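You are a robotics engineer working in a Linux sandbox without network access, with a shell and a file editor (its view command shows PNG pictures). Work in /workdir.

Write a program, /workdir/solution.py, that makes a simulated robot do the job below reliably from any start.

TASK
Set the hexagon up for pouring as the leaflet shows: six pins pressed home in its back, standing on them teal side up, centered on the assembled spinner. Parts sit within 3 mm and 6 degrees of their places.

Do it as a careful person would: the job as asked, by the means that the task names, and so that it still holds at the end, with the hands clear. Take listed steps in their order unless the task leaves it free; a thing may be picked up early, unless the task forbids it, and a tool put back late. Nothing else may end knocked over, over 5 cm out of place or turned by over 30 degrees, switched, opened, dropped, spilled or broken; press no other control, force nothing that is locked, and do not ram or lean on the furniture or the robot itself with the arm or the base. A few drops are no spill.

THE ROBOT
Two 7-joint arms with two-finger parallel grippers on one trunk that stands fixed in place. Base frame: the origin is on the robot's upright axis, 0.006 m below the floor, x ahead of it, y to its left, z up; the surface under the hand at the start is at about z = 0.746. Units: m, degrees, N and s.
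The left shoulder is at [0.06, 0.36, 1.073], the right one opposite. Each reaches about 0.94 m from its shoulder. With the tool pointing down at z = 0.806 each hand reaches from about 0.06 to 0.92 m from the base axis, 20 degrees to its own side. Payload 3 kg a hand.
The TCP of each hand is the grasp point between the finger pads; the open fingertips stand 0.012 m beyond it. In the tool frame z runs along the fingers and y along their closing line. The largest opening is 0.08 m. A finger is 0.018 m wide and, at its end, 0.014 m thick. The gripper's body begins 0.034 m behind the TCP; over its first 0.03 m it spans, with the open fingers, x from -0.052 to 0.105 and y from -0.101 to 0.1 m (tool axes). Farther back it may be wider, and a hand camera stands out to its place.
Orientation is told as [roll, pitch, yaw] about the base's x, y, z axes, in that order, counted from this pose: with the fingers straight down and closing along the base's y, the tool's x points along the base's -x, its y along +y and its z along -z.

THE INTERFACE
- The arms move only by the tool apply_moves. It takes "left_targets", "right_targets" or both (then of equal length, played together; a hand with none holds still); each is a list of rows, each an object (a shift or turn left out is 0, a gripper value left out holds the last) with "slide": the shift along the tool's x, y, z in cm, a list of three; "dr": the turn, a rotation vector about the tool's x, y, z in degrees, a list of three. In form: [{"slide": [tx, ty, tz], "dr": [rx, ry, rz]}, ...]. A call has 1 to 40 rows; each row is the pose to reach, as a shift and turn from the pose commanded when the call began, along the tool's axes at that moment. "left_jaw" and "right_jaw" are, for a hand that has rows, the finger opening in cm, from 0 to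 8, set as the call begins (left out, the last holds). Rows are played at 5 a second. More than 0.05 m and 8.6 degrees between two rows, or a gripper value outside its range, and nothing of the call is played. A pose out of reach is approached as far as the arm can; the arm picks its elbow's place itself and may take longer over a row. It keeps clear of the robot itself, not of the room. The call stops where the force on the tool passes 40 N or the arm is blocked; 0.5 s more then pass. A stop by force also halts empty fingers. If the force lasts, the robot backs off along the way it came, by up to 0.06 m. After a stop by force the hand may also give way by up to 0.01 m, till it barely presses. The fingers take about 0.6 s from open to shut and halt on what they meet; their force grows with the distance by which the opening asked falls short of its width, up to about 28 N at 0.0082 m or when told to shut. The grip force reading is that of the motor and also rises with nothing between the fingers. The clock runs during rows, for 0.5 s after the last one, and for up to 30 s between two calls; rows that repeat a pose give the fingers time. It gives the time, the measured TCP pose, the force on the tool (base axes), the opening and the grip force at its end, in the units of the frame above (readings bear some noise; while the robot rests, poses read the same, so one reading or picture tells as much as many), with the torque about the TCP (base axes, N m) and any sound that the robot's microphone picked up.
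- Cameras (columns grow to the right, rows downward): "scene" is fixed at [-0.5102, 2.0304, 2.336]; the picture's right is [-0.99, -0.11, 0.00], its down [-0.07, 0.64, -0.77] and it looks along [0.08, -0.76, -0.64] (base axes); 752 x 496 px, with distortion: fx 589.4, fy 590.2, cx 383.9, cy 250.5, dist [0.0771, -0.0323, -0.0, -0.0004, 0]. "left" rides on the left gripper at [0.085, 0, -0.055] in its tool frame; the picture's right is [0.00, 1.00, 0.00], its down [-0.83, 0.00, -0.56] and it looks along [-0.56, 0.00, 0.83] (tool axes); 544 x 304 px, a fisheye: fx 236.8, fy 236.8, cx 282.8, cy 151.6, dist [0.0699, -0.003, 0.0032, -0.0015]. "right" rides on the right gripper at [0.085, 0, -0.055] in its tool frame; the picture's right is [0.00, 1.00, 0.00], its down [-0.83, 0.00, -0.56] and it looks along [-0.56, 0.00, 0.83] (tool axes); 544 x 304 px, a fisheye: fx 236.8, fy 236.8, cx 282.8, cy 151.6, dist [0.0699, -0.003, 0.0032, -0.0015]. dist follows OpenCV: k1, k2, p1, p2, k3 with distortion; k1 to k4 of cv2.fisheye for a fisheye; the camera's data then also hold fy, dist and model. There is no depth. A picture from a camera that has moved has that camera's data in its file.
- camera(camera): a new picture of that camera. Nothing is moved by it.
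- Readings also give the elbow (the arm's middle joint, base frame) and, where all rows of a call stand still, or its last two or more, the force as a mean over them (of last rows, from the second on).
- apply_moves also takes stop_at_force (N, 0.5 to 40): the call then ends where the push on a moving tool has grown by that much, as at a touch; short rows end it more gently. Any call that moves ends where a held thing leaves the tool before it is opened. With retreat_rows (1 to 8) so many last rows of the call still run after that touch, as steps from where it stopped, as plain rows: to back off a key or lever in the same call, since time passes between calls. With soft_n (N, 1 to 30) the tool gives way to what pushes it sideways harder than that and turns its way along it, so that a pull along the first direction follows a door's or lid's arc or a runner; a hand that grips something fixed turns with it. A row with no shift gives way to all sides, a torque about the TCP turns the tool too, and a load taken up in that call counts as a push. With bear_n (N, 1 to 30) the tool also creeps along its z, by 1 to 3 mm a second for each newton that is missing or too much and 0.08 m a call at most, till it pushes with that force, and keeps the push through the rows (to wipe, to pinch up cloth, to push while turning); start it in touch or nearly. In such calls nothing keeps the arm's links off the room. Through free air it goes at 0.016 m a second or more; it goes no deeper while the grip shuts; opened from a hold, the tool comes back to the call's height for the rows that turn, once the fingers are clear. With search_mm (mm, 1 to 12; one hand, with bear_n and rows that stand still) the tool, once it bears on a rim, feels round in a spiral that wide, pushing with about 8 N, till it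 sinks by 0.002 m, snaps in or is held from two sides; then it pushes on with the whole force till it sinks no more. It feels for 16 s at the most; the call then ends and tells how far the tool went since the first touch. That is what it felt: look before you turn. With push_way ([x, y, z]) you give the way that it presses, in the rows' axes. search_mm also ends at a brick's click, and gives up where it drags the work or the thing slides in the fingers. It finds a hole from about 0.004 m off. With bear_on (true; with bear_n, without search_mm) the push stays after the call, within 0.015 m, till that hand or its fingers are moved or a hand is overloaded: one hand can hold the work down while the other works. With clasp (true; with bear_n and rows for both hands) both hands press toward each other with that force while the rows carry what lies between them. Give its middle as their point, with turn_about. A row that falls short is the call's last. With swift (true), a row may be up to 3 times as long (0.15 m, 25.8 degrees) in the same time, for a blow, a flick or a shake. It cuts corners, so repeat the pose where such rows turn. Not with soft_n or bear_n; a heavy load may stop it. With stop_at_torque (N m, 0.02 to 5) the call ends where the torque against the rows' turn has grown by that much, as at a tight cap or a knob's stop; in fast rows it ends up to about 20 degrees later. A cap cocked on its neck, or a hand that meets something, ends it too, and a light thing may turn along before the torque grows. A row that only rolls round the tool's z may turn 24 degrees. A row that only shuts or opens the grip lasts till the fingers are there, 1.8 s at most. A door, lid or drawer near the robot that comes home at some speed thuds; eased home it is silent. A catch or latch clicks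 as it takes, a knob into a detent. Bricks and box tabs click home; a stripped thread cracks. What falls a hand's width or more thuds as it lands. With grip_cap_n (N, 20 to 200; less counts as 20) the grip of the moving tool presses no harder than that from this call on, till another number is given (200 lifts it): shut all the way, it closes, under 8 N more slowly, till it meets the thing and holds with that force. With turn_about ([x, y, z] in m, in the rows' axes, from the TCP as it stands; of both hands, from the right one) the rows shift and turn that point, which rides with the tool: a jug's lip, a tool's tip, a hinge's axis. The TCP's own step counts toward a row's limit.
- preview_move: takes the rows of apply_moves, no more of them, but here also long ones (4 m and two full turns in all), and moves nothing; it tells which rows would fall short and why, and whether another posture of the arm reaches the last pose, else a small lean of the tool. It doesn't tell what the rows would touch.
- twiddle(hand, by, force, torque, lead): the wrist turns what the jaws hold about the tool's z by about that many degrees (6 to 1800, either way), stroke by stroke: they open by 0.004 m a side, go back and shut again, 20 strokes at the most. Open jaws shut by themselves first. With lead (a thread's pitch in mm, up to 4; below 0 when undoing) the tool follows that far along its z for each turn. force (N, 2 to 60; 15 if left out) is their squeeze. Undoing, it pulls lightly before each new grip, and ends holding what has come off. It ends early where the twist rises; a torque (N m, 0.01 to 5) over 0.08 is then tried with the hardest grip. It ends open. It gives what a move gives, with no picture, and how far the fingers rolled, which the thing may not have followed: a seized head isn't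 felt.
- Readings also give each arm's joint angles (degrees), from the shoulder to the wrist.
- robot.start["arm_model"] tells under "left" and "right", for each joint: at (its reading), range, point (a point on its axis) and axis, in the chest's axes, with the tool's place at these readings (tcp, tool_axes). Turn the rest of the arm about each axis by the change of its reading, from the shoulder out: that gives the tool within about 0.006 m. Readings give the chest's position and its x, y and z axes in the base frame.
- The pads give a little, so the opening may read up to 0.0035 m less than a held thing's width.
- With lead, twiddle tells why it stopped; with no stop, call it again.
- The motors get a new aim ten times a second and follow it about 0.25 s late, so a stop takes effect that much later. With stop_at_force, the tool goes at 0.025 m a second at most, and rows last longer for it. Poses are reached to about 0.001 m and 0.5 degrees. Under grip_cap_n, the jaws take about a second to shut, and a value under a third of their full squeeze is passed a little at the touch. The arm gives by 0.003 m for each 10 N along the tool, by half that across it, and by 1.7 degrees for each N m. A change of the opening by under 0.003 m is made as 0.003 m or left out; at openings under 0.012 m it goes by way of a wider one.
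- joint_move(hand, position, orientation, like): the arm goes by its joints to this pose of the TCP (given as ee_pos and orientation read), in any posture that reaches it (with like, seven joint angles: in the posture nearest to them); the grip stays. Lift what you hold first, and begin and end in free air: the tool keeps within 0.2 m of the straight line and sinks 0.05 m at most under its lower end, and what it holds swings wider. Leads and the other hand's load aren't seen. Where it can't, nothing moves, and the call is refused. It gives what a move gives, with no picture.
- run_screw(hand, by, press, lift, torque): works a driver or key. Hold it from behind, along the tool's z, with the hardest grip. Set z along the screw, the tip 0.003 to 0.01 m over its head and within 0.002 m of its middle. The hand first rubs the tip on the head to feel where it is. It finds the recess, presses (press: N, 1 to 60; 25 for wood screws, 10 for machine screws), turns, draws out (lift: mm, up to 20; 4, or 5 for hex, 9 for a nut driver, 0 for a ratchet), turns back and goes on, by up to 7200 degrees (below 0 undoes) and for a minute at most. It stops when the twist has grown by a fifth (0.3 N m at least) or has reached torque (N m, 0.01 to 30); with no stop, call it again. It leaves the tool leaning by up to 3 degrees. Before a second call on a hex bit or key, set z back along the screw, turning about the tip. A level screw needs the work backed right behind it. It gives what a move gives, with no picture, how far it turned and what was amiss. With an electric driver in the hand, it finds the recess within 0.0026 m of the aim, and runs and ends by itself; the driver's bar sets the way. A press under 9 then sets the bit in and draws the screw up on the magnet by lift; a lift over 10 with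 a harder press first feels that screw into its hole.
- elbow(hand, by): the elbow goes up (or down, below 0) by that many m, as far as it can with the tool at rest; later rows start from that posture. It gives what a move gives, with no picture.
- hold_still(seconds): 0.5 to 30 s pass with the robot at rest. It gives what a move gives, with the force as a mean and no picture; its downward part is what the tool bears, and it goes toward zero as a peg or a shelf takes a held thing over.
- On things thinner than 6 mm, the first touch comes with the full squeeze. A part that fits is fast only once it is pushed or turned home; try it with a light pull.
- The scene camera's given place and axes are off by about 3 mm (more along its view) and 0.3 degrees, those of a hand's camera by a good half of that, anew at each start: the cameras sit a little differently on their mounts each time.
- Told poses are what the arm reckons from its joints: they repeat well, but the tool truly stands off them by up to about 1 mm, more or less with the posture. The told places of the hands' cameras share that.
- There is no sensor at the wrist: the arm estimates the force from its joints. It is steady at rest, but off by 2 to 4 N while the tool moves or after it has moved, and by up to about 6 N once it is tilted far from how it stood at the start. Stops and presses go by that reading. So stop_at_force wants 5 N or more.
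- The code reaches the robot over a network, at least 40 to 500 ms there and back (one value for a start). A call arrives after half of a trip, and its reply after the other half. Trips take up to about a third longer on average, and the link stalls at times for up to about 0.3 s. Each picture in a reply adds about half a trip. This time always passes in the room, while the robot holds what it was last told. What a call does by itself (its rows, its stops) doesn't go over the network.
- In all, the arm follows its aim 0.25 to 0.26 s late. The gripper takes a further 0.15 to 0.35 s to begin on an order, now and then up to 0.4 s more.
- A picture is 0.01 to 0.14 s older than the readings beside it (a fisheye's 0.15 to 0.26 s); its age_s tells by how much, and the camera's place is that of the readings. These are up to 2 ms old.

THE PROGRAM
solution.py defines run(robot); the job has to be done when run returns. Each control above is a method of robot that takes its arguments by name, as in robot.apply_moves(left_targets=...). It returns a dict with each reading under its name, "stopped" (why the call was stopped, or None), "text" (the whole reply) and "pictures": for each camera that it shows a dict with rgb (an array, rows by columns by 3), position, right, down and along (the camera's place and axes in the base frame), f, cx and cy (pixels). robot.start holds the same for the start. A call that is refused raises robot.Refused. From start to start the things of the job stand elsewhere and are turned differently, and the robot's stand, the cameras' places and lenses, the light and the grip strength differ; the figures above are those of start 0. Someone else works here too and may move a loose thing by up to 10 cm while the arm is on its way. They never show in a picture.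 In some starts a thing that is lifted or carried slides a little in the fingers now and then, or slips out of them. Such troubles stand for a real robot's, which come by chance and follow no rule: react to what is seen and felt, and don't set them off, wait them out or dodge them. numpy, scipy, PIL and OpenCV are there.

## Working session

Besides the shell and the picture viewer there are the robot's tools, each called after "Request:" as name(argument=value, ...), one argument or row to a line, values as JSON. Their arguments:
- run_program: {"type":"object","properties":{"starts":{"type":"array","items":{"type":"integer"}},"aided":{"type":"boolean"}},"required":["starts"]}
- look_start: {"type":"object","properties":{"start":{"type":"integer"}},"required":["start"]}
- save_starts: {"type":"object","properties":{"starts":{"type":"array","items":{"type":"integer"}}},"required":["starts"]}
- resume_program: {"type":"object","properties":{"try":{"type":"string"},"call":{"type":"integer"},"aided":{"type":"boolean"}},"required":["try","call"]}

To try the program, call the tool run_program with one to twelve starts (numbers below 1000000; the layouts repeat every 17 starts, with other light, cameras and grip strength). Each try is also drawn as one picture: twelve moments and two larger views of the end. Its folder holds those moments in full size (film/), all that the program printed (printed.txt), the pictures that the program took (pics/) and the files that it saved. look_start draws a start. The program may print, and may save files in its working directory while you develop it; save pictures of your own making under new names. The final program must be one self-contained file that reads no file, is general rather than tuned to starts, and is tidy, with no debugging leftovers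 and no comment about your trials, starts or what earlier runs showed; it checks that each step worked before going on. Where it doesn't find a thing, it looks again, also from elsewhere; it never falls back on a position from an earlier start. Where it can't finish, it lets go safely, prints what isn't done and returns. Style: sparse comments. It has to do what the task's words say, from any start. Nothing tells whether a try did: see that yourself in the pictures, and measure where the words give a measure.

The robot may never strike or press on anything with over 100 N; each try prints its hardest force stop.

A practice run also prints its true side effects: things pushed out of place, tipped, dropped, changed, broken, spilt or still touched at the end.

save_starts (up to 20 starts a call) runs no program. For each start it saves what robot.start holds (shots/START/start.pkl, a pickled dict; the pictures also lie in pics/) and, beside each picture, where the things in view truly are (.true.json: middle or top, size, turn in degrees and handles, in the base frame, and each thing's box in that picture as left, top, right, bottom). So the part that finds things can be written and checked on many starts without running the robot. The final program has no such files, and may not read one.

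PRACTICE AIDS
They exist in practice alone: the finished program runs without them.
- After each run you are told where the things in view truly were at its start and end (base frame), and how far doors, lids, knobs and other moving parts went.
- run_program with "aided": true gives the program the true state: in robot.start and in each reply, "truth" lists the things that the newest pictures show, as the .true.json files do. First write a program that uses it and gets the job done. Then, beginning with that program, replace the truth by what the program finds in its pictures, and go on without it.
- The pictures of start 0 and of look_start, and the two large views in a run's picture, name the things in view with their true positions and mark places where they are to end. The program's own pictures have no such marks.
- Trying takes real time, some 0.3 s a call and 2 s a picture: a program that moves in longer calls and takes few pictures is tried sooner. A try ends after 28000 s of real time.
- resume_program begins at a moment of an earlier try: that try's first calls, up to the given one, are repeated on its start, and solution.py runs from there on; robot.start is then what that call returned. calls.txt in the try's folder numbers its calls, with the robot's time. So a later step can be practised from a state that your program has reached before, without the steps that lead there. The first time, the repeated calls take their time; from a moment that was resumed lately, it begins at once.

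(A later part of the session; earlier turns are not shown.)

```bash
cd /workdir && cat src/e_bench.py
```

```text
# ---------------------------------------------------------------- the bench

PARK = {h: (vec(0.4, 0.56 * SIDE[h], 1.05), down(0)) for h in HANDS}
TIERS = {"platter": [(PLATTER_R, PLATTER_RIM)],
         "foot": [(FOOT_R + 1, 6), (48, 12), (20, 17), (7, SPINDLE_TOP - FOOT_RIM)],
         "disc": [(DISC_R + 1, 0), (KNOB_R + 1, KNOB)]}
BAR_WAYS = heading(30 + 60 * np.arange(6))
HOLE_PLACES = HOLES * heading(60 * np.arange(6))


def hand_points(opening):
    """Points on the hand, in the tool's frame, each with the room in mm that it wants beside it."""
    half = opening / MM / 2
    fingers = [(x, side * (half + y * thick), z, 0) for side in (-1, 1) for z, thick in ((12, 14), (-3, 15), (-18, 21))
               for x in (-9, -3, 3, 9) for y in (0, 0.5, 1)]
    body = [(x, y, z, 10) for x in (-18, 18) for y in np.linspace(-95, 95, 10) for z in (-34, -90)]
    rest = [(x, y, z, 15) for x, z in ((-48, -44), (-48, -82), (55, -45), (92, -47), (95, -75)) for y in (-20, 20)]
    wrist = [(55 * x, 55 * y, z, 15) for x, y, _ in heading(np.arange(0, 360, 60)) for z in (-130, -220)]
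    points = np.array(fingers + body + rest + wrist)
    return points[:, :3] * MM, points[:, 3]


class Bench:
    """What is known of the work, and safe ways to move and look over it."""

    def __init__(self, robot):
        self.rig = Rig(robot)
        self.parts, self.pins, self.filled = {}, [], [False] * 6
        self.top, self.scale = 0.748, 1.0
        self.held = {h: None for h in HANDS}
        self.surveys = 0

    # -- room to move

    def solids(self, P, skip=()):
        """For each thing, in mm: how far the points are beside it, and how far over its top."""
        board = self.parts["board"].local(P)
        u, v, h = np.moveaxis(board, -1, 0)
        yield -1e3 + 0 * h, h + BOARD_THICK
        yield (np.abs(board) - BOARD_HALF)[..., :2].max(-1), h
        yield (np.abs(board - RACK_AT) - RACK_HALF)[..., :2].max(-1), h - RACK_AT[2]
        yield np.hypot(u - PEG_AT[0], v - PEG_AT[1]) - 8, h - PEG_AT[2]
        yield np.maximum(LEAFLET_FROM + 0.3 * h - v, np.abs(u) - 300), h - 280
        yield np.maximum(u - CLOTH_FROM + 0.5 * h, -40 - v), h - 125
        for name in set(self.parts) - {"board", *skip}:
            q = self.parts[name].local(P)
            if name == "hexagon":
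                out = (q @ BAR_WAYS.T).max(-1)
                yield np.maximum(out - APOTHEM, RECESS - out), q[..., 2]
                yield out - APOTHEM, q[..., 2] + RECESS_DEEP
                for hole in HOLE_PLACES[self.filled]:
                    yield np.linalg.norm((q - hole)[..., :2], axis=-1) - PIN_R, q[..., 2] - HEAD
            for r, top in TIERS.get(name, ()):
                yield np.hypot(q[..., 0], q[..., 1]) - r, q[..., 2] - top
        for pin in () if "pins" in skip else self.pins:
            if pin not in skip:
                for c, r, top in pin.outline():
                    yield np.linalg.norm((P - c)[..., :2], axis=-1) / MM - r, (P[..., 2] - top) / MM

    def clearance(self, P, room=0, skip=()):
        """The least gap in mm between a set of points and the things; a gap in height counts threefold."""
        return np.min([np.maximum(beside - room, 3 * over).min(-1) for beside, over in self.solids(P, skip)], 0)

    def hand_clearance(self, poses, opening, skip=()):
        points, room = hand_points(opening)
        return self.clearance(np.array([p + points @ R.T for p, R in poses]), room, skip)

    def ground(self, p):
        """The height of what a thing at p would lie on."""
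        gaps = [over for beside, over in self.solids(p, ["pins"]) if beside < 0 < over]
        return p[2] - min(gaps, default=0) * MM * self.scale

    def open_spot(self):
        """A place on the board that is far from all things and that both hands reach well."""
        places = self.parts["board"].at(np.mgrid[-300:301:15, -120:121:15, 1:2].reshape(3, -1).T)
        room = np.min([np.where(over < 0, beside, 60) for beside, over in self.solids(places)], 0)
        stretch = np.max([np.linalg.norm((places - SHOULDER[h])[:, :2], axis=1) for h in HANDS], 0) / MM
        inward = (BOARD_HALF - np.abs(self.parts["board"].local(places)))[:, 1]
        score = np.minimum(room, inward - 15).clip(None, 55) - 0.02 * stretch - (stretch - 720).clip(0)
        return at_height(places[score.argmax()], self.top)

    # -- moving

    def go(self, hand, poses, jaw=None, step=0.04, rest=1):
        path = self.rig.route(hand, poses, step)
        stopped = self.rig.play({hand: path + path[-1:] * rest}, {hand: jaw})
        if stopped:
            raise Trouble(f"the {hand} hand was stopped: {stopped}")

    def step_by(self, hand, d, **options):
        p, R = self.rig.aim[hand]
        self.go(hand, [(p + d, R)], **options)

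    def settle(self, hand, p):
        miss = p - self.rig.pose(hand)[0]
        if 0.3 * MM < norm(miss) < 4 * MM:
            self.step_by(hand, miss)

    def fly(self, hand, p, R, jaw=None, under=0.015, rest=1):
        """Goes to a pose by the lowest clear way; the load may reach so far under the hand."""
        p0, R0 = self.rig.aim[hand]
        for height in (0, 0.07, 0.11, 0.16, 0.22):
            z = self.top + height
            rise, over = (at_height(p0, max(p0[2], z)), R0), (at_height(p, max(p[2], z)), R)
            way = [(q - UP * under, Q) for q, Q in self.rig.line(hand, *over, 0.025, rise)]
            if self.hand_clearance(way, max(self.rig.opening(hand), jaw or 0)).min() > 20:
                break
        self.go(hand, [rise] * bool(z > p0[2]) + [over] + [(p, R)] * bool(z > p[2]), jaw, rest=rest)

    def park(self, hand):
        p, R = self.rig.aim[hand]
        if norm(p - PARK[hand][0]) > 0.02:
            self.go(hand, [(at_height(p, max(p[2], self.top + 0.19)), R), PARK[hand]], rest=0)

    def work_with(self, hand):
        self.park(other(hand))

    def lower(self, hand, p, force=8):
        """Goes gently to p or until the hand touches something; returns how far short it ended."""
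        self.rig.move(hand, p, step=0.005, stop_at_force=force)
        return norm(self.rig.pose(hand)[0] - p)

    def ease(self, hand):
        """Takes the push off a hand without moving it."""
        self.rig.move(hand, *self.rig.pose(hand), step=0.005)

    def best_pose(self, hand, poses, opening, skip=(), costs=0.0, enough=4.5):
        """Of poses to work in, the one in reach with the most room less its cost: (pose, score)."""
        room = self.hand_clearance(poses, opening, skip)
        fit = [gap > 1.2 and in_reach(hand, p, R) and in_reach(hand, p + 0.05 * UP, R) for gap, (p, R) in zip(room, poses)]
        score = np.where(fit, np.minimum(room, enough) - costs, -np.inf)
        return (poses[score.argmax()] if any(fit) else None), score.max()

    def pick(self, hand, pose, opening, widths, depth=0.016):
        """Comes down on a thing and shuts the jaws, which have to end between two widths."""
        p, R = pose
        self.work_with(hand)
        self.fly(hand, p + UP * (depth + 0.02), R, opening, under=0.005, rest=0)
        self.go(hand, [(p + UP * depth, R)], step=0.012, rest=2)
        self.settle(hand, p + UP * depth)
        if self.lower(hand, self.rig.aim[hand][0] - UP * depth) > 3 * MM:
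            raise Trouble("something is in the way of the fingers")
        width = self.rig.grip(hand, 0)
        self.held[hand] = pose
        if not widths[0] <= width <= widths[1]:
            raise Trouble("the fingers did not get a proper hold")

    def release(self, hand, opening):
        self.ease(hand)
        self.rig.grip(hand, opening, rows=4)
        self.held[hand] = None

    def put_down(self, hand, pose, under=0.03):
        p, R = pose
        if apart(self.rig.aim[hand][0], p) > 0.004:
            self.fly(hand, p + UP * 0.02, R, under=under, rest=0)
        self.lower(hand, p, force=6)
        self.release(hand, min(0.08, max(0.012, self.rig.opening(hand) + 0.012)))
        self.step_by(hand, UP * 0.04, step=0.02, rest=0)

    def recover(self):
        """Puts back what the hands hold, and takes them clear."""
        for hand in sorted(HANDS, key=lambda h: self.held[h] is not None):
            self.ease(hand)
            if self.held[hand]:
                self.put_down(hand, self.held[hand])
            self.step_by(hand, -0.04 * self.rig.aim[hand][1][:, 2], step=0.02, rest=0)
            self.park(hand)

    # -- looking

    def look_from(self, hand, p, R, jaw=0.08):
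        """Takes a picture from a pose, or from one nearer to the shoulder if that is out of reach or too tight."""
        self.work_with(hand)
        jaw = None if self.held[hand] else jaw
        for _ in range(30):
            if in_reach(hand, p, R) and self.hand_clearance([(p, R)], 0.08)[0] > 20:
                break
            if abs(wrist_turn(hand, p, R)) > 150:
                R = turn(UP, -10 * np.sign(wrist_turn(hand, p, R))) @ R
            else:
                p = p + 0.012 * unit(at_height(SHOULDER[hand] - p, 0)) + 0.005 * UP
        self.fly(hand, p, R, jaw, under=0, rest=2)
        return self.rig.look(hand)

    def look_at(self, hand, c, distance=0.22, turns=(35, -35), slant=14):
        azimuth = bearing(c - SHOULDER[hand])
        return [self.look_from(hand, *eye(c, distance, azimuth + a * SIDE[hand], slant)) for a in turns]

    def overview(self):
        """Pictures of the whole table from both hands, from a little elsewhere each time."""
        shift = vec(0.04, 0.05, 0) * (0, 1, -1)[self.surveys % 3]
        self.surveys += 1
        views = []
        for x, slant in ((0.42, 0), (0.66, 8)):
            poses = {h: eye(vec(x, 0.3 * SIDE[h], self.top) + shift, 0.42, 0, slant) for h in HANDS}
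            paths = {h: self.rig.line(h, *poses[h]) + [poses[h]] * 2 for h in HANDS}
            if self.rig.play(paths, {h: None if self.held[h] else 0.08 for h in HANDS}):
                raise Trouble("the hands were stopped on their way to look")
            views += [self.rig.look(h) for h in HANDS]
        return views

    def search(self, name, views, level=None, taken=(), **doubts):
        shape = SHAPES[name]
        z = self.top + (shape.level if level is None else level) * MM * self.scale
        guess = Plan(views, z).search(shape, self.scale, taken)
        part = guess.fitted(views, **doubts)
        return part if guess.share > 0.4 and part.share > 0.4 else None

    def find_parts(self, views):
        taken = []
        for name, r in (("board", 0), ("platter", 0.11), ("hexagon", 0.1), ("disc", 0.07), ("foot", 0.07)):
            part = self.search(name, views, taken=taken, rise=2)
            if part is None:
                raise Trouble(f"the {name} is not to be seen")
            self.parts[name] = part
            taken.append((part.p, r))

    def survey(self):
        """Finds the kit, its size and the board's height, and how the cameras sit."""
        for hand in HANDS:
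            self.step_by(hand, UP * max(0.0, 0.98 - self.rig.aim[hand][0][2]), rest=0)
        views = self.overview()
        plans = [Plan(views, z) for z in (0.752, 0.761, 0.77, 0.779)]
        guesses = [plan.search(SHAPES["platter"], k) for plan in plans for k in (0.93, 0.97, 1.01, 1.05)]
        platter = max(guesses, key=lambda part: part.share).fitted(views, (5, 4, 3, 2, 2), rise=10, scale=0.05)
        self.top, self.scale = platter.at([0, 0, -PLATTER_FLOOR])[2], platter.scale
        self.find_parts(views)
        found = []
        for hand, name in (("left", "platter"), ("right", "hexagon")):
            for _ in range(3):
                c = self.parts[name].p
                close = self.look_at(hand, c, 0.22, (80, 0, -80, -160), 24)
                part = self.search(name, close, rise=3) or self.parts[name]
                self.rig.mount[hand], part = calibrate(close, part)
                if part.share > 0.6 and apart(part.p, c) < 0.05:
                    break
                self.parts[name] = part
            else:
                raise Trouble(f"the {name} can't be measured")
            found.append((part.at([0, 0, -part.shape.level])[2], part.scale))
        self.top, self.scale = np.mean(found, 0)
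        for view in views:
            view.remount(self.rig.mount[view.hand])
        self.find_parts(views)
        self.note_spots(views + close)

    def refind(self, name, hand, **doubts):
        """Measures a part from close by; looks farther if it is not where it was."""
        known = self.parts[name]
        level = (known.p[2] - self.top) / MM / self.scale
        for attempt in range(4):
            views = self.look_at(hand, known.p, turns=(35, -35) if attempt < 2 else (70, 0, -70))
            part = known.fitted(views, **doubts)
            if part.share > 0.65:
                self.parts[name] = part
                return part, views
            taken = [(other_part.p, 0.04) for key, other_part in self.parts.items() if key not in (name, "board")
                     and apart(other_part.p, known.p) > 0.03]
            if attempt:
                self.park(hand)
                views = self.overview()
            doubts = dict(doubts, rise=8, tilt=5) if attempt else doubts
            known = self.search(name, views, level, taken, **doubts) or known
        raise Trouble(f"the {name} can't be found")

    def note_spots(self, views, reach=np.inf, near=ORIGIN):
        """Lists red spots that no known pin accounts for as pins to be looked at."""
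        board, panel = self.parts["board"], self.parts["hexagon"]
        for view in sorted(views, key=lambda v: v.p[2]):
            known = [pin.c for pin in self.pins] + list(panel.at(HOLE_PLACES[self.filled] + UP * HEAD / 2))
            for c in red_spots(view, self.top + 0.009):
                u, v, _ = board.local(c)
                ray = unit(c - view.p)
                new = all(norm(np.cross(k - view.p, ray)) > 0.016 for k in known)
                if new and abs(u) < 560 and -290 < v < 215 and apart(c, near) < reach:
                    self.pins.append(Pin(c, UP, self.scale, miss=None))
```

```bash
cd /workdir && cat src/f_pins.py
```

```text
# ---------------------------------------------------------------- getting the pins

TIPS = 12 * MM
GRIP_DEPTH = 15.5


def yaws_of(hand, p, step=30):
    """Turns about the upright, from the middle of the wrist's range outward."""
    offsets = np.array(sorted(range(-150, 151, step), key=abs))
    return bearing(p - SHOULDER[hand]) - 45 * SIDE[hand] + offsets, np.abs(offsets)


def pin_views(bench, hand, c):
    """Two close pictures of a pin, from where nothing hides it."""
    def eyes(yaw):
        p, R = eye(c, 0.13, yaw, 12)
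        return [(p + d * R[:, 1], R) for d in (0.04, -0.04)]

    def openness(yaw):
        sight = [c + t * (p + R @ CAMERA_AT - c) for p, R in eyes(yaw) for t in np.arange(0.06, 0.5, 0.04)]
        return min(bench.clearance(np.array(sight), 0, ["pins"]), 8)

    yaws = bearing(c - SHOULDER[hand]) + SIDE[hand] * vec(0, -45, 45, -90, 90, -135)
    return [bench.look_from(hand, *pose, jaw=0.05) for pose in eyes(max(yaws, key=openness))]


def over_rack(bench, c, margin=5):
    off = np.abs(bench.parts["board"].local(c) - RACK_AT)
    return off[0] < RACK_HALF[0] and off[1] < margin


def hole_under(bench, c):
    gaps = np.linalg.norm((bench.parts["hexagon"].local(c) - HOLE_PLACES)[:, :2], axis=1)
    return gaps.argmin() if gaps.min() < 5 else None


def as_it_rests(bench, pin):
    """Rounds a measured pin to the way that pins stand or lie, where it is close to that."""
    mm, ground = MM * pin.scale, bench.ground(pin.c)
    c, n = pin.c + 0.8 * MM * UP, pin.n
    if tilt_of(n) < 30 and (over_rack(bench, c) or hole_under(bench, c) is not None):
        n = -n * np.sign(n[2])
    if tilt_of(n) < 12 and abs(c[2] - ground - 8 * mm) < 3 * mm:
        c, n = at_height(c, ground + 8 * mm), UP * np.sign(n[2])
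    elif tilt_of(n) > 81 and abs(c[2] - ground - 6.8 * mm) < 2.4 * mm:
        c, n = at_height(c, ground + 6.8 * mm), at_height(n, 0)
    return Pin(c, n, pin.scale, pin.miss)


def examine(bench, hand, near):
    """Measures the pins round a place; returns the one at that place, if there is one."""
    views = pin_views(bench, hand, near)
    bench.pins = [pin for pin in bench.pins if apart(pin.c, near) > 0.055]
    bench.note_spots(views, 0.15, near)
    spots = sorted((pin for pin in bench.pins if apart(pin.c, near) <= 0.055), key=lambda pin: apart(pin.c, near))
    bench.pins = [pin for pin in bench.pins if pin not in spots]
    for spot in spots or [Pin(near, UP, bench.scale)]:
        pin = find_pin(views, spot.c, bench.scale)
        if pin is None or pin.miss > 0.3 or abs(pin.c[2] - bench.top - 0.025) > 0.04:
            if apart(spot.c, near) > 0.02:
                bench.pins.append(spot)
            continue
        pin, hole = as_it_rests(bench, pin), hole_under(bench, pin.c)
        if hole is not None and pin.n[2] < -0.9:
            bench.filled[hole] = True
        elif all(norm(pin.c - known.c) > 0.008 for known in bench.pins):
            bench.pins.append(pin)
    close = [pin for pin in bench.pins if pin.miss is not None and apart(pin.c, near) < 0.035]
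    return min(close, key=lambda pin: apart(pin.c, near), default=None)


def in_tool(pin, pose):
    """The pin in the frame of a tool whose jaws have shut on it."""
    p, R = pose
    flat = vec(1, 0, 1)
    return Pin((pin.c - p) @ R * flat, pin.n @ R * flat, pin.scale)


def in_room(pin, pose):
    p, R = pose
    return Pin(p + R @ pin.c, R @ pin.n, pin.scale)


def needle_grip(bench, pin):
    """Where the left hand can pinch the needle of a pin that lies or stands on its head."""
    if pin.n[2] > 0.9:
        yaws, costs = yaws_of("left", pin.c)
        poses = [(pin.at(HEAD + 1) + TIPS * UP, down(yaw)) for yaw in yaws]
        return bench.best_pose("left", poses, 0.012, [pin], 0.003 * costs)[0]
    if abs(pin.n[2]) > 0.2:
        return None
    R = axes(-UP, pin.n)
    p = at_height(pin.at(HEAD) + 10.5 * MM * R[:, 0], pin.at(HEAD + 4)[2] - 6.8 * MM * pin.scale + TIPS + 1.6 * MM)
    return bench.best_pose("left", [(p, R)], 0.012, [pin])[0]


def body_grip(bench, hand, pin):
    """The best way to take a pin by its head or its two ends: (pose, opening), or None."""
    z = max(bench.ground(pin.c) + 1.6 * MM, pin.c[2] - 5.2 * MM) + TIPS
    shifts = vec(0, 3, -3, 6, -6)
    grips = []
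    for yaw in bearing(pin.n) + np.arange(0, 360, 15):
        R = down(yaw)
        across = (pin.extremes() - pin.c) @ R[:, 1]
        opening, middle = np.ptp(across) + 5 * MM, pin.c + R[:, 1] * (across.max() + across.min()) / 2
        along = abs(pin.n @ R[:, 1])
        cost = 3 * along * abs(pin.n @ R[:, 0]) + 0.5 * along + 0.15 * np.abs(shifts)
        poses = [(at_height(middle + d * MM * R[:, 0], z), R) for d in shifts]
        pose, score = bench.best_pose(hand, poses, opening, [pin], cost + 0.002 * abs(wrist_turn(hand, pin.c, R)))
        grips += [(score, pose, opening)] * (pose is not None)
    return max(grips, key=lambda grip: grip[0])[1:] if grips else None


def lay_out(bench, hand, pin, grip):
    """Carries a pin to an open place and lays it so that the left hand can get at its needle."""
    (p, R), opening = grip
    bench.pick(hand, (p, R), opening, (0.005, 0.028))
    bench.pins.remove(pin)
    spot = bench.open_spot()
    rise = max(bench.top + 0.8 * MM - pin.extremes()[:, 2].min(), bench.top + 1.6 * MM + TIPS - p[2])
    spins = [turn(UP, a) for a in range(0, 360, 15)]
    poses = [(at_height(spot, pin.c[2] + rise) + S @ (p - pin.c), S @ R) for S in spins]
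    costs = [0.02 * max(60.0, abs(wrist_turn("left", spot, down(bearing(-S @ pin.n))))) + 0.003 * angle_between(S, spins[0])
             for S in spins]
    pose = bench.best_pose(hand, poses, opening, costs=np.array(costs))[0]
    if pose is None:
        raise Trouble("there is no room to lay a pin")
    bench.pins.insert(0, Pin(spot + 0.007 * UP, UP, bench.scale, miss=None))
    bench.step_by(hand, 0.03 * UP, step=0.015, rest=0)
    bench.put_down(hand, pose, under=0.01)


def hand_over(bench, held):
    """The right hand takes the head of the pin that the left one holds by its needle."""
    rig = bench.rig
    lean = (90 + np.degrees(np.arctan2(-held.n[2], held.n[0]))) / 2
    giving, R = rpy(0, -lean, -90), rpy(0, -lean, 90)
    spot = bench.open_spot()
    for height in np.arange(0.06, 0.2, 0.01):
        c = spot + height * UP
        poses = [(c - giving @ held.c, giving)] + [(c + R @ vec(0, y, -0.04), R) for y in (0.035, -0.035)]
        if bench.hand_clearance(poses + [(c, R)], 0.06).min() > 45:
            break
    bench.fly("left", *poses[0], rest=2)
    pin = in_room(held, rig.pose("left"))
    bench.fly("right", c - 0.13 * R[:, 2], R, 0.06, rest=0)
    views = []
    for pose in poses[1:]:
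        bench.go("right", [pose], rest=2)
        views.append(rig.look("right"))
    for _ in range(2):
        patches = [Patch(view, pin.c) for view in views]
        if not all(patch.shows_pin for patch in patches):
            raise Trouble("the pin is not in the left hand")
        pin = refine_pin(patches, pin, [3 * MM] * 3 + [0.1] * 2)
    log("handover", np.round((pin.c - c) @ R / MM, 1), np.round(pin.n @ R, 2), round(pin.miss, 2))
    if pin.miss > 0.4 or norm(pin.c - c) > 0.01 or pin.n @ R[:, 2] < 0.9:
        raise Trouble("the pin sits badly in the left hand")
    if pin.n @ R[:, 2] < np.cos(np.radians(7)):
        R = axes(pin.n, R[:, 0])
    p = pin.c + R[:, 2] * ((GRIP_DEPTH - HEAD / 2) * MM * pin.scale - TIPS)
    bench.go("right", [(p - 0.022 * R[:, 2], R)], jaw=0.024, rest=3)
    bench.settle("right", p - 0.022 * R[:, 2])
    bench.step_by("right", 0.022 * R[:, 2], step=0.006)
    if not 0.008 < rig.grip("right", 0) < 0.016:
        rig.grip("right", 0.024)
        raise Trouble("the right hand missed the pin's head")
    bench.held["right"] = spot + UP * 0.024, down(yaws_of("right", spot)[0][0])
    bench.release("left", 0.012)
    bench.step_by("left", 0.01 * R[:, 2] - 0.06 * giving[:, 2], step=0.025, rest=0)
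    bench.park("left")
    return in_tool(Pin(pin.c, R[:, 2], pin.scale), (p, R))


def fetch_pin(bench):
    """Works on the next loose pin; returns how it sits in the right hand once it is there, needle outward."""
    near = bench.pins[0].c
    left_reaches = in_reach("left", near + 0.014 * UP, down(yaws_of("left", near)[0][0]))
    hands = ["left", "right"] if left_reaches and not over_rack(bench, near, 10) else ["right", "left"]
    for hand in hands[:1 + left_reaches]:
        pin = examine(bench, hand, near)
        log("examined", hand, near, None if pin is None else (pin.c, pin.n, round(pin.miss, 2)))
        if pin is None:
            return None
        near = pin.c
        if pin.n[2] < -0.9:
            yaws, costs = yaws_of("right", near)
            poses = [(pin.at(GRIP_DEPTH) - TIPS * pin.n, axes(pin.n, -heading(yaw))) for yaw in yaws]
            pose = bench.best_pose("right", [(p + MM * UP, R) for p, R in poses], 0.022, [pin], 0.003 * costs)[0]
            if hand == "right" and pose:
                bench.pick(hand, pose, 0.022, (0.008, 0.016), depth=0.02)
                bench.pins.remove(pin)
                bench.step_by(hand, -0.03 * pin.n, step=0.01, rest=0)
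                return in_tool(pin, pose)
            continue
        pose = needle_grip(bench, pin)
        if pose and hand == "left":
            bench.pick(hand, pose, 0.012, (-0.004, 0.003))
            bench.pins.remove(pin)
            bench.step_by(hand, 0.03 * UP, step=0.015, rest=0)
            return hand_over(bench, in_tool(pin, pose))
        grip = None if pose else body_grip(bench, hand, pin)
        if grip:
            return lay_out(bench, hand, pin, grip)
    bench.pins.remove(pin)
    bench.pins.append(pin)
    return None


def look_for_pins(bench):
    """Looks over the board and the table round it from close above."""
    board, shift = bench.parts["board"], 35.0 * (0, 1, -1)[bench.surveys % 3]
    bench.surveys += 1
    for u, v in ((360, -130), (360, 80), (130, 80), (130, -130), (-100, -130), (-100, 80), (-330, -40)):
        c = board.at([u + shift, v, 0])
        hand = min(HANDS, key=lambda h: apart(c, SHOULDER[h]))
        bench.note_spots(bench.look_at(hand, c, 0.26, (shift,), 8))
        if len(bench.pins) > bench.filled.count(False):
            break


# ---------------------------------------------------------------- setting the pins

def pressing_pose(bench, hole):
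    yaws, costs = yaws_of("right", hole)
    poses = [(hole + UP * (TIPS + 2 * MM), down(yaw)) for yaw in yaws]
    return bench.best_pose("right", poses, 0.022, ["hexagon", "pins"], 0.02 * costs, enough=15)[0]


def usable_holes(bench, panel):
    """The holes that have the board under them and that the right hand gets at."""
    holes = panel.at(HOLE_PLACES)
    inside = (BOARD_HALF - np.abs(bench.parts["board"].local(holes)))[:, :2].min(1)
    return [i for i in range(6) if inside[i] > 5 and pressing_pose(bench, holes[i]) is not None]


def bar_grips(panel):
    """Poses that pinch one of the frame's bars from above."""
    return [(panel.at(way * (APOTHEM + RECESS) / 2 - 8.5 * UP) + TIPS * panel.R[:, 2],
             axes(-panel.R[:, 2], panel.R @ np.cross(way, side * UP))) for way in BAR_WAYS for side in (1, -1)]


def shift_hexagon(bench):
    """Moves the hexagon to where all its holes are usable, if there is such a place; tells whether it did."""
    panel, board, foot = (bench.parts[name] for name in ("hexagon", "board", "foot"))
    outline = np.vstack([polygon(hexagon(a), 6, 0)[0] for a in (APOTHEM, 60, 35, 12)]) - (THICK - 3) * UP
    places = board.at(np.mgrid[-340:341:10, -80:81:10, THICK:THICK + 1].reshape(3, -1).T)
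    options = []
    for spin in (0, 15, -15, 30):
        R = turn(UP, bearing(panel.R[:, 0]) + spin)
        holes = places[:, None] + HOLE_PLACES @ R.T * MM * bench.scale
        good = (BOARD_HALF - np.abs(board.local(holes)))[..., :2].min((1, 2)) > 10
        good &= np.linalg.norm((holes - SHOULDER["right"])[..., :2], axis=2).max(1) < 0.76
        for c in places[good]:
            crowding = max(0.0, 0.225 - apart(c, foot.p))
            options.append((apart(c, panel.p) + 3 * crowding + 3e-4 * abs(spin), Part(panel.shape, c, R, bench.scale)))
    for _, goal in sorted(options, key=lambda option: option[0]):
        if bench.clearance(goal.at(outline), 0, ["hexagon"]) < 6 or len(usable_holes(bench, goal)) < 6:
            continue
        grips = list(zip(bar_grips(panel), bar_grips(goal)))
        scores = [min(bench.best_pose("right", [pose], 0.038, ["hexagon"], enough=10)[1] for pose in pair)
                  - 0.005 * abs(wrist_turn("right", *pair[0])) for pair in grips]
        if max(scores) > 0:
            start, end = grips[int(np.argmax(scores))]
            bench.pick("right", start, 0.038, (0.018, 0.029))
            bench.go("right", [(start[0] + 0.05 * UP, start[1]), (end[0] + 0.05 * UP, end[1]), (end[0] + 0.012 * UP, end[1])],
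                     step=0.015)
            bench.parts["hexagon"] = goal
            bench.put_down("right", end)
            return True
    return False


def standing_pins(views, panel):
    """For each hole, the pin that the pictures show in it, or None."""
    pins = []
    for hole in HOLE_PLACES:
        pin = Pin(panel.at(hole + UP * HEAD / 2), -panel.R[:, 2], panel.scale)
        patches = [patch for patch in (Patch(view, pin.c) for view in views) if patch.shows_pin]
        pin = refine_pin(patches, pin, [1.5 * MM] * 3 + [0.1] * 2) if len(patches) > 1 else None
        if pin: log("  hole", np.round(panel.local(pin.c) - hole, 1), round(tilt_of(pin.n), 1), round(pin.miss, 2))
        upright = pin and pin.miss < 0.3 and tilt_of(pin.n) < 25 and apart(panel.local(pin.c), hole) < 4
        pins.append(pin if upright else None)
    return pins


def check_hexagon(bench):
    panel, views = bench.refind("hexagon", "right")
    pins = standing_pins(views, panel)
    bench.filled = [pin is not None for pin in pins]
    return pins


def push(bench, p):
    """Presses down with the right hand as on a thing whose place is p; returns how much higher it stayed."""
    bench.rig.move("right", p - 9 * MM * UP, step=0.002, rest=2, stop_at_force=30)
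    return bench.rig.pose("right")[0][2] - p[2]


def insert(bench, held):
    rig = bench.rig
    for _ in range(4):
        panel = bench.parts["hexagon"]
        empty = [i for i in usable_holes(bench, panel) if not bench.filled[i]]
        if not empty:
            raise Trouble("no empty hole can be got at")
        hole = panel.at(HOLE_PLACES[empty[0]])
        R = pressing_pose(bench, hole)[1] @ axes(held.n, vec(1, 0, 0)).T
        bench.fly("right", hole - R @ held.at(HEAD + NEEDLE) + 0.02 * UP, R, under=0.015, rest=2)
        view = rig.look("right")
        expected = in_room(held, view.tool)
        patch = Patch(view, expected.c, 20 * MM)
        if not patch.shows_pin or rig.opening("right") < 0.007:
            raise Trouble("the pin is not in the right hand")
        pin, seen = refine_pin([patch], expected, [1.5 * MM] * 3 + [0.2] * 2), panel.fitted([view], (4, 3, 2, 2))
        log("hover", np.round((pin.c - expected.c) @ R / MM, 1), np.round(pin.n @ R, 2), round(pin.miss, 2), "hex", np.round((seen.at(HOLE_PLACES[empty[0]]) - hole) / MM, 1), round(seen.share, 2))
        if seen.share < 0.55 or apart(seen.p, panel.p) > 0.008:
            check_hexagon(bench)
            continue
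        if norm(pin.c - expected.c) > 2.5 * MM or pin.n @ expected.n < np.cos(np.radians(10)):
            held = in_tool(pin, view.tool)
            continue
        bench.parts["hexagon"], hole = seen, seen.at(HOLE_PLACES[empty[0]])
        hover = hole - R @ held.at(HEAD + NEEDLE) + 0.003 * UP
        bench.go("right", [(hover, R)], step=0.008)
        bench.settle("right", hover)
        proud = push(bench, rig.aim["right"][0] - (3 * MM + NEEDLE * MM * bench.scale) * UP)
        log("proud", round(proud / MM, 1), rig.force("right"), "snap" in rig.reply["text"])
        if proud < 4 * MM:
            bench.release("right", 0.024)
            bench.step_by("right", 0.03 * UP, step=0.015, rest=0)
            bench.filled[empty[0]] = True
            return
        bench.go("right", [(hover + 0.017 * UP, R)], step=0.008)
        check_hexagon(bench)
    raise Trouble("the pin did not go into its hole")


def press_home(bench, holes):
    """Presses on the pins' heads with shut fingertips."""
    for i in holes:
        head = bench.parts["hexagon"].at(HOLE_PLACES[i] + HEAD * UP)
        pose = pressing_pose(bench, head - HEAD * MM * UP)
        if pose is None:
            raise Trouble("a pin can't be got at to press it")
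        bench.fly("right", head + (TIPS + 0.01) * UP, pose[1], jaw=0, under=0, rest=3)
        proud = push(bench, head + TIPS * UP)
        log("pressed", i, round(proud / MM, 1), bench.rig.force("right"), "snap" in bench.rig.reply["text"])
        bench.go("right", [(head + (TIPS + 0.02) * UP, pose[1])], step=0.012, rest=0)


def set_pins(bench):
    check_hexagon(bench)
    for _ in range(40):
        if len(usable_holes(bench, bench.parts["hexagon"])) < 6:
            check_hexagon(bench)
            if shift_hexagon(bench):
                check_hexagon(bench)
        if all(bench.filled):
            check_hexagon(bench)
            press_home(bench, [i for i in usable_holes(bench, bench.parts["hexagon"]) if bench.filled[i]])
            pins = check_hexagon(bench)
            if all(pin and bench.parts["hexagon"].local(pin.at(0))[2] < HEAD + 2 for pin in pins):
                bench.pins = []
                return
        elif not bench.pins:
            look_for_pins(bench)
        else:
            held = fetch_pin(bench)
            if held:
                insert(bench, held)
    raise Trouble("not all six pins are home")
```

```bash
cd /workdir && cat dev/rec.py dev/ex10.py dev/lib.py dev/show.py; cat dev/ex11.py
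```

```text
import pickle as _pickle, traceback as _tb, builtins as _b
class Recorder:
    def __init__(s, robot):
        s._r=robot; s.start=robot.start; s.Refused=robot.Refused; s.n=0; s.t=0; s.truth=robot.start.get('truth',[]); s.f=open('rec.pkl','wb'); s._dump('start',{},robot.start)
    def _dump(s,name,kw,r):
        if isinstance(r,dict):
            r=dict(r)
            if r.get('pictures'): r['pictures']={c:{**p,'rgb':cv2.imencode('.png',p['rgb'])[1]} for c,p in r['pictures'].items()} if name in('camera','start') else None
        _pickle.dump((name,kw,r),s.f); s.f.flush()
    def __getattr__(s,name):
        def call(**kw):
            s.n+=1
            try: r=getattr(s._r,name)(**kw)
            except s.Refused as e:
                s._dump(name,kw,'REFUSED '+str(e)); log('REFUSED',name,e); raise
            s._dump(name,kw,r); s.t=r.get('time',s.t)
            if name=='camera': s.truth=r.get('truth',[])
            if r.get('stopped'): log('   stopped:',r['stopped'][:150])
            for l in r['text'].split('\n'):
                if name!='camera' and ('sound' in l or 'out of reach' in l) and 'snap' not in l: log('   text:',l[:200])
            return r
        return call
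    def tr(s,name,near=None,say=True):
        L=[t for t in s.truth if t['name'].endswith(name) and 'centre' in t]
        if near is not None: L.sort(key=lambda t:np.linalg.norm(np.array(t['centre'])-near))
        if L:
            if say: log('   TRUTH',name,L[0]['centre'],L[0].get('yaw'),L[0].get('tilt'),L[0].get('foot_top_z'))
            return L[0]
_logf=open('log.txt','w') if __name__!='__offline__' else None
REC=None
np.set_printoptions(suppress=True,linewidth=200,precision=4)
def log(*a): _b.print('[%d %.0fs]'%(REC.n,REC.t) if REC else '',*a,file=_logf,flush=True)
def checkpoint(bench,tag):
    d={k:v for k,v in bench.__dict__.items() if k not in('rig','parts','pins')}
    d['parts']={n:([k for k,s in SHAPES.items() if s is p.shape][0],p.p,p.R,p.scale) for n,p in bench.parts.items()}
    d['pins']=[(p.c,p.n,p.scale,p.miss) for p in bench.pins]; d['mount']=bench.rig.mount; d['call']=REC.n
    d['at']=np.r_[bench.rig.pose('left')[0],bench.rig.pose('right')[0],REC.t]
    _pickle.dump(d,open('state_%s.pkl'%tag,'wb')); log('CHECKPOINT',tag)
def restore(bench,blob):
    import base64; d=_pickle.loads(base64.b64decode(blob))
    bench.rig.mount=d.pop('mount'); bench.parts={n:Part(SHAPES[v[0]],*v[1:]) for n,v in d.pop('parts').items()}; bench.pins=[Pin(*p) for p in d.pop('pins')]
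    bench.__dict__.update(d)

def run(robot):
    global REC
    REC=Recorder(robot); bench=Bench(REC)
    try:
        bench.survey(); log('survey',bench.top,bench.scale,bench.rig.mount,[np.round(p.c,3) for p in bench.pins]); checkpoint(bench,'survey')
        for i in range(4):
            try: set_pins(bench); break
            except Trouble as e: log('TROUBLE',e); bench.recover()
        for t in REC.truth:
            if t['name']=='jumbo pin': log(t['centre'],t['tilt'],t['foot_top_z'])
        REC.tr('panel'); checkpoint(bench,'pins')
    except Exception: log(_tb.format_exc())
import sys,pickle,glob,os,time,json
for f in sorted(glob.glob('/workdir/src/*.py')): exec(compile(open(f).read(),f,'exec'))
def records(d):
    f=open(d+'/rec.pkl','rb'); out=[]
    while True:
        try: name,kw,r=pickle.load(f)
        except (EOFError,pickle.UnpicklingError): return out
        if isinstance(r,dict) and r.get('pictures'):
            for p in r['pictures'].values(): p['rgb']=cv2.imdecode(p['rgb'],1)
        out.append((name,kw,r))
def views(d,mount=None):
    out=[]; last=None
    for n,(name,kw,r) in enumerate(records(d)):
        if isinstance(r,dict) and 'left_ee_pos' in r: last=r
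        if name=='camera' and kw['camera']!='scene':
            h=kw['camera']; v=View(r['pictures'][h],np.zeros(6) if mount is None else mount[h])
            v.hand=h; v.tool=(vec(*last[h+'_ee_pos']),rpy(*last[h+'_orientation'])); v.opening=last[h+'_opening']; v.truth=r.get('truth',[]); v.n=n
            if 'mask_fingers' in globals(): mask_fingers(v)
            out.append(v)
    return out
def truth(V,name):
    for v in V:
        for t in v.truth:
            if t['name'].endswith(name) and 'centre' in t: return t
def save(f,im): cv2.imwrite(f,np.ascontiguousarray(np.clip(im,0,255).astype(np.uint8)[:,:,::-1]))
def mont(f,ims,cols):
    ims=[np.dstack([i]*3) if i.ndim==2 else i for i in ims]
    h=max(i.shape[0] for i in ims); w=max(i.shape[1] for i in ims); M=np.zeros((h*(-(-len(ims)//cols)),w*cols,3))
    for k,i in enumerate(ims): M[h*(k//cols):h*(k//cols)+i.shape[0],w*(k%cols):w*(k%cols)+i.shape[1]]=i
    save(f,M)
def crop(v,P,r=30,z=5,im=None):
    uv=v.project(P); a=(np.arange(2*r*z)+.5)/z-r; A,B=np.meshgrid(a+uv[0],a+uv[1])
    return cv2.remap(v.rgb if im is None else im.astype(np.float32),A.astype(np.float32),B.astype(np.float32),cv2.INTER_CUBIC)
np.set_printoptions(suppress=True,linewidth=200,precision=3)
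import sys
exec(open('/workdir/dev/lib.py').read())
d=sys.argv[1]; R=records(d)
for rng in sys.argv[2:]:
    h={'l':'left','r':'right'}[rng[0]]; a,b=map(int,rng[1:].split('-'))
    for n in range(a,b+1):
        name,kw,r=R[n]
        if name=='camera': print(n,'camera',kw['camera']); continue
        if not isinstance(r,dict) or h+'_ee_pos' not in r: print(n,name,str(r)[:200]); continue
        T=kw.get(h+'_targets')
        print(n,len(T) if T else '-',np.round(T[-1]['slide'],2) if T else '',{k:round(v,2) for k,v in kw.items() if 'targets' not in k},r[h+'_ee_pos'],r[h+'_orientation'],'F',r[h+'_wrist_force'],'op',r[h+'_opening'],r[h+'_gripper_force'],(r['stopped'] or '')[:90], 'SNAP'*('snap' in r['text']))
    print()

def run(robot):
    global REC
    REC=Recorder(robot); g=Rig(REC); h='right'
    def st(t): g.look(h); log(t,g.pose(h)[0],g.opening(h),g.force(h)); REC.tr('panel')
    try:
        st('open')
        for o in (0.028,0.025,0.022,0.019,0):
            g.grip(h,o,rows=6); st(o)
        g.shift(h,UP*0.04,step=0.01); st('up')
        REC.hold_still(seconds=3); st('later')
    except Exception: log(_tb.format_exc())
```

View /workdir/start0/pics/000_scene.png

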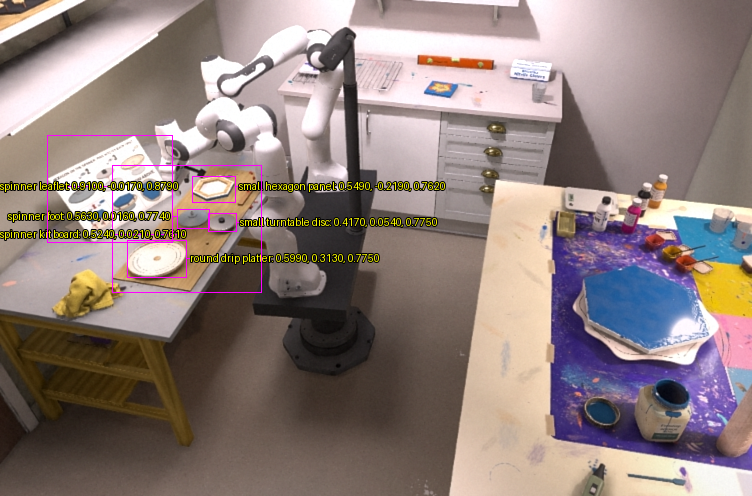

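```bash
cd /workdir && ls runs | tail -30; ls runs/017_start0; cat runs/017_start0/log.txt | head -100; cat runs/017_start18/log.txt | head -60; nproc
```

```text
008_start0
008_start1
008_start7
009_start0
010_start18
010_start20
010_start26
010_start27
010_start29
010_start31
010_start32
010_start33
011_start18
012_start26
012_start33
013_start26
013_start33
014_start19
014_start21
014_start22
014_start23
014_start24
014_start25
014_start28
014_start30
015_start0
016_start0
017_start0
017_start18
018_start18
calls.txt
film
film.png
log.txt
pics
printed.txt
rec.pkl
solution.py
state_pins.pkl
state_survey.pkl
[26 50s] survey 0.7533731851809687 1.0011448418034985 {'left': array([-0.001 ,  0.0016, -0.0005, -0.0025,  0.0025,  0.0015]), 'right': array([ 0.0044,  0.0014, -0.0008,  0.0014, -0.0005,  0.0006])} [array([ 0.383, -0.325,  0.762]), array([ 0.34 , -0.237,  0.762]), array([ 0.368, -0.194,  0.762]), array([ 0.333, -0.15 ,  0.762]), array([ 0.347, -0.108,  0.762]), array([ 0.412, -0.367,  0.762]), array([ 0.325, -0.131,  0.762]), array([ 0.337, -0.09 ,  0.762])]
[26 50s] CHECKPOINT survey
[35 76s] examined left [ 0.3831 -0.325   0.7624] (array([ 0.385 , -0.3272,  0.7585]), array([-0.4042,  0.9147,  0.    ]), 0.02)
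[50 106s] examined left [ 0.4668 -0.0781  0.7604] (array([ 0.4827, -0.0699,  0.7625]), array([-0.6699, -0.7407,  0.0505]), 0.02)
[62 134s] handover [ 3.  -0.6  2. ] [0.05 0.02 1.  ] 0.19
[72 156s] hover [-1.9 -0.4  1.9] [-0.03  0.07  1.  ] 0.16 hex [-0.4  0.1  0.7] 0.99
[74 157s] hover [-1.7  0.1  1.5] [-0.08 -0.    1.  ] 0.16 hex [-0.5  0.4  0.7] 1.0
[77 164s] proud -0.1 [-2.7 -0.7 20.4] False
[85 181s] examined left [ 0.3405 -0.2371  0.7624] (array([ 0.337 , -0.2354,  0.7626]), array([0.8952, 0.4436, 0.0432]), 0.04)
[100 208s] examined left [ 0.4668 -0.0781  0.7604] (array([ 0.4665, -0.0778,  0.7624]), array([0.907 , 0.4201, 0.0285]), 0.03)
[112 235s] handover [ 2.3 -0.9  2.1] [-0.03  0.    1.  ] 0.16
[122 256s] hover [-0.6  0.1 -0.2] [-0.   -0.02  1.  ] 0.01 hex [ 0.5 -1.1  0.9] 0.96
[125 262s]    stopped: stopped in row 14 (right hand): the force on the tool passed its limit at 51 N (the readings are from after the stop); the commanded pose is now the m
[125 262s] proud -2.7 [-0.5 -2.   1.7] True
[127 265s]    stopped: stopped in row 4 (right hand): the force on the tool passed its limit at 40 N (the readings are from after the stop); the commanded pose is now the me
[133 278s] examined left [ 0.3333 -0.1496  0.7624] (array([ 0.3242, -0.1414,  0.7556]), array([0.94  , 0.3327, 0.0757]), 0.03)
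[141 296s]    stopped: stopped in row 7 (left hand): the force on the tool changed by as much as was asked; the commanded pose now lies on the row's line, as far along as th
[148 306s] examined left [ 0.4668 -0.0781  0.7604] (array([ 0.4668, -0.0746,  0.7621]), array([0.8472, 0.5311, 0.0117]), 0.02)
[160 333s] handover [ 1.7 -0.7  2.3] [0.01 0.01 1.  ] 0.17
[170 353s] hover [-1.2 -0.2 -0.6] [0.04 0.   1.  ] 0.01 hex [-0.3  1.5 -0.4] 1.0
[173 359s]    stopped: stopped in row 13 (right hand): the force on the tool passed its limit at 46 N (the readings are from after the stop); the commanded pose is now the m
[173 359s] proud -3.1 [ 0.7 -2.   2.2] True
[175 363s]    stopped: stopped in row 4 (right hand): the force on the tool passed its limit at 40 N (the readings are from after the stop); the commanded pose is now the me
[181 376s] examined left [ 0.3372 -0.0899  0.7624] (array([ 0.3354, -0.0995,  0.754 ]), array([0.2103, 0.9761, 0.0546]), 0.02)
[196 405s] examined left [ 0.4668 -0.0781  0.7604] (array([ 0.4627, -0.079 ,  0.762 ]), array([0.2263, 0.974 , 0.0111]), 0.03)
[208 428s] handover [1.7 1.1 2.1] [-0.03  0.01  1.  ] 0.16
[218 448s] hover [-2.  -0.2  1.7] [-0.05  0.06  1.  ] 0.06 hex [-1.5  1.4  0. ] 0.97
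[220 450s] hover [ 0.2 -0.5 -0.7] [-0.03  0.01  1.  ] 0.02 hex [-1.5  1.1 -0.2] 0.95
[223 456s]    stopped: stopped in row 13 (right hand): the force on the tool passed its limit at 40 N (the readings are from after the stop); the commanded pose is now the m
[223 456s] proud -1.9 [-0.7 -0.3 -0.7] False
[225 459s]    stopped: stopped in row 4 (right hand): the force on the tool passed its limit at 44 N (the readings are from after the stop); the commanded pose is now the me
[230 466s] examined right [ 0.4112 -0.3705  0.7584] (array([ 0.4109, -0.3701,  0.7612]), array([ 0.7259, -0.6852,  0.0594]), 0.02)
[246 498s] examined left [ 0.4668 -0.0781  0.7604] (array([ 0.467 , -0.0775,  0.7623]), array([0.8481, 0.5292, 0.0259]), 0.02)
[249 505s]    stopped: stopped in row 4 (left hand): the force on the tool changed by as much as was asked; the commanded pose now lies on the row's line, as far along as th
[249 505s] TROUBLE something is in the way of the fingers
[259 525s]   hole [ 0.6 -0.1 10.1] 2.7 0.01
[259 525s]   hole [-0.4 -0.3  7.7] 1.2 0.02
[259 525s]   hole [ 0.2 -1.2  5.7] 6.0 0.3
[259 525s]   hole [ 0.4 -0.1  8.6] 0.9 0.02
[263 529s] examined right [ 0.376  -0.199   0.7713] (array([ 0.3767, -0.2005,  0.7681]), array([-0.0711,  0.1826, -0.9806]), 0.27)
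[268 540s] examined left [ 0.3767 -0.2005  0.7681] (array([ 0.3759, -0.199 ,  0.7713]), array([-0., -0., -1.]), 0.01)
[272 545s] examined left [ 0.467  -0.0775  0.7623] (array([ 0.4669, -0.0777,  0.7626]), array([0.8162, 0.577 , 0.0288]), 0.02)
[284 571s] handover [3.7 0.1 2.6] [-0.07 -0.01  1.  ] 0.03
[294 590s] hover [-0.6 -0.5  0.8] [-0.03  0.    1.  ] 0.14 hex [ 0.3 -0.   0.7] 0.98
[296 594s]    stopped: stopped in row 8 (right hand): the force on the tool passed its limit at 47 N (the readings are from after the stop); the commanded pose is now the me
[296 594s] proud 15.7 [-0.2 -2.3  5.1] False
[301 604s]   hole [-1.5 -0.  13.2] 1.0 0.02
[301 604s]   hole [-1.5 -1.2 10.3] 1.2 0.02
[301 604s]   hole [ 0.5 -2.7  5.7] 12.1 0.24
[301 604s]   hole [ 0.3 -0.4  8.5] 0.6 0.02
[303 606s] hover [-2.6  0.2 -1.9] [-0.11 -0.04  0.99] 0.3 hex [-0.2 -0.   0.3] 0.9
[305 607s] hover [-3.  -1.4  0.3] [-0.23  0.09  0.97] 0.14 hex [-0.3 -0.1  0.4] 0.89
[307 609s] hover [-1.2 -2.1  1.2] [-0.36  0.19  0.92] 0.11 hex [-0.2  0.4  0.2] 0.87
[307 609s] TROUBLE the pin did not go into its hole
[322 636s]   hole [ 1.1 -0.1  9.4] 2.0 0.01
[322 636s]   hole [-0.1  0.   6.9] 1.0 0.02
[322 636s]   hole [ 0.3 -1.4  5.3] 5.1 0.3
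[322 636s]   hole [ 0.  -0.3  7.7] 0.4 0.01
[327 647s] examined left [ 0.4866 -0.1706  0.7624] None
[332 660s] examined right [ 0.3759 -0.199   0.7713] (array([ 0.3768, -0.2008,  0.7713]), array([-0., -0., -1.]), 0.28)
[336 667s]    stopped: stopped in row 7 (right hand): the force on the tool changed by as much as was asked; the commanded pose now lies on the row's line, as far along as t
[340 674s] hover [-0.3 -0.8  0. ] [-0.01  0.03  1.  ] 0.03 hex [0.4 0.6 0.6] 0.91
[343 680s] proud -4.6 [-2.9 -4.8 15.5] True
[351 695s] examined left [ 0.4597 -0.079   0.7624] (array([ 0.4604, -0.0785,  0.7623]), array([ 0.9738, -0.204 ,  0.1002]), 0.02)
[355 705s] TROUBLE something is in the way of the fingers
[365 726s]   hole [ 1.5 -0.2  8.7] 2.4 0.01
[365 726s]   hole [0.3 0.2 6.1] 1.2 0.02
[365 726s]   hole [ 0.3 -1.   5.5] 2.0 0.31
[365 726s]   hole [-0.  -0.3  7.6] 0.6 0.01
[365 726s]   hole [0.1 0.3 7.4] 0.7 0.01
[370 736s] examined left [ 0.4604 -0.0785  0.7623] (array([ 0.4607, -0.0786,  0.7611]), array([ 0.9761, -0.1992,  0.0872]), 0.03)
[374 746s] TROUBLE something is in the way of the fingers
[380 760s] [0.473, -0.259, 0.777] 0 [0.765, 0.789]
[380 760s] [0.472, -0.176, 0.774] 0 [0.762, 0.786]
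[380 760s] [0.546, -0.3, 0.774] 0 [0.762, 0.786]
[380 760s] [0.544, -0.134, 0.774] 0 [0.762, 0.786]
[380 760s] [0.616, -0.175, 0.778] 0 [0.766, 0.79]
[380 760s] [0.465, -0.08, 0.761] 92 [0.751, 0.77]
[380 760s]    TRUTH panel [0.545, -0.217, 0.762] -149.0 0 [0.754, 0.771]
[380 760s] CHECKPOINT pins
[26 55s] survey 0.7364872425273872 0.9731247334815762 {'left': array([-0.0014,  0.0003, -0.0014, -0.0017,  0.0014,  0.0007]), 'right': array([-0.0004, -0.0006, -0.0009,  0.0017,  0.0008, -0.0018])} [array([ 0.528, -0.131,  0.745]), array([ 0.555, -0.186,  0.745]), array([ 0.508, -0.253,  0.745]), array([ 0.468, -0.108,  0.745]), array([ 0.538, -0.062,  0.745]), array([ 0.444, -0.043,  0.745]), array([0.698, 0.305, 0.745]), array([ 0.434, -0.028,  0.745])]
[26 55s] CHECKPOINT survey
[39 90s] TROUBLE the fingers did not get a proper hold
[61 133s] TROUBLE the fingers did not get a proper hold
[84 177s] TROUBLE the fingers did not get a proper hold
[107 221s] TROUBLE the fingers did not get a proper hold
[117 238s] [0.437, -0.032, 0.737] 92 [0.729, 0.744]
[117 238s] [0.538, -0.066, 0.744] 92 [0.736, 0.752]
[117 238s] [0.472, -0.112, 0.744] 92 [0.736, 0.752]
[117 238s] [0.531, -0.137, 0.744] 92 [0.736, 0.752]
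[117 238s] [0.553, -0.192, 0.744] 92 [0.736, 0.752]
[117 238s] [0.505, -0.258, 0.744] 92 [0.736, 0.752]
[117 238s]    TRUTH panel [0.731, -0.139, 0.746] -7.0 0 [0.738, 0.754]
[117 238s] CHECKPOINT pins
2
```

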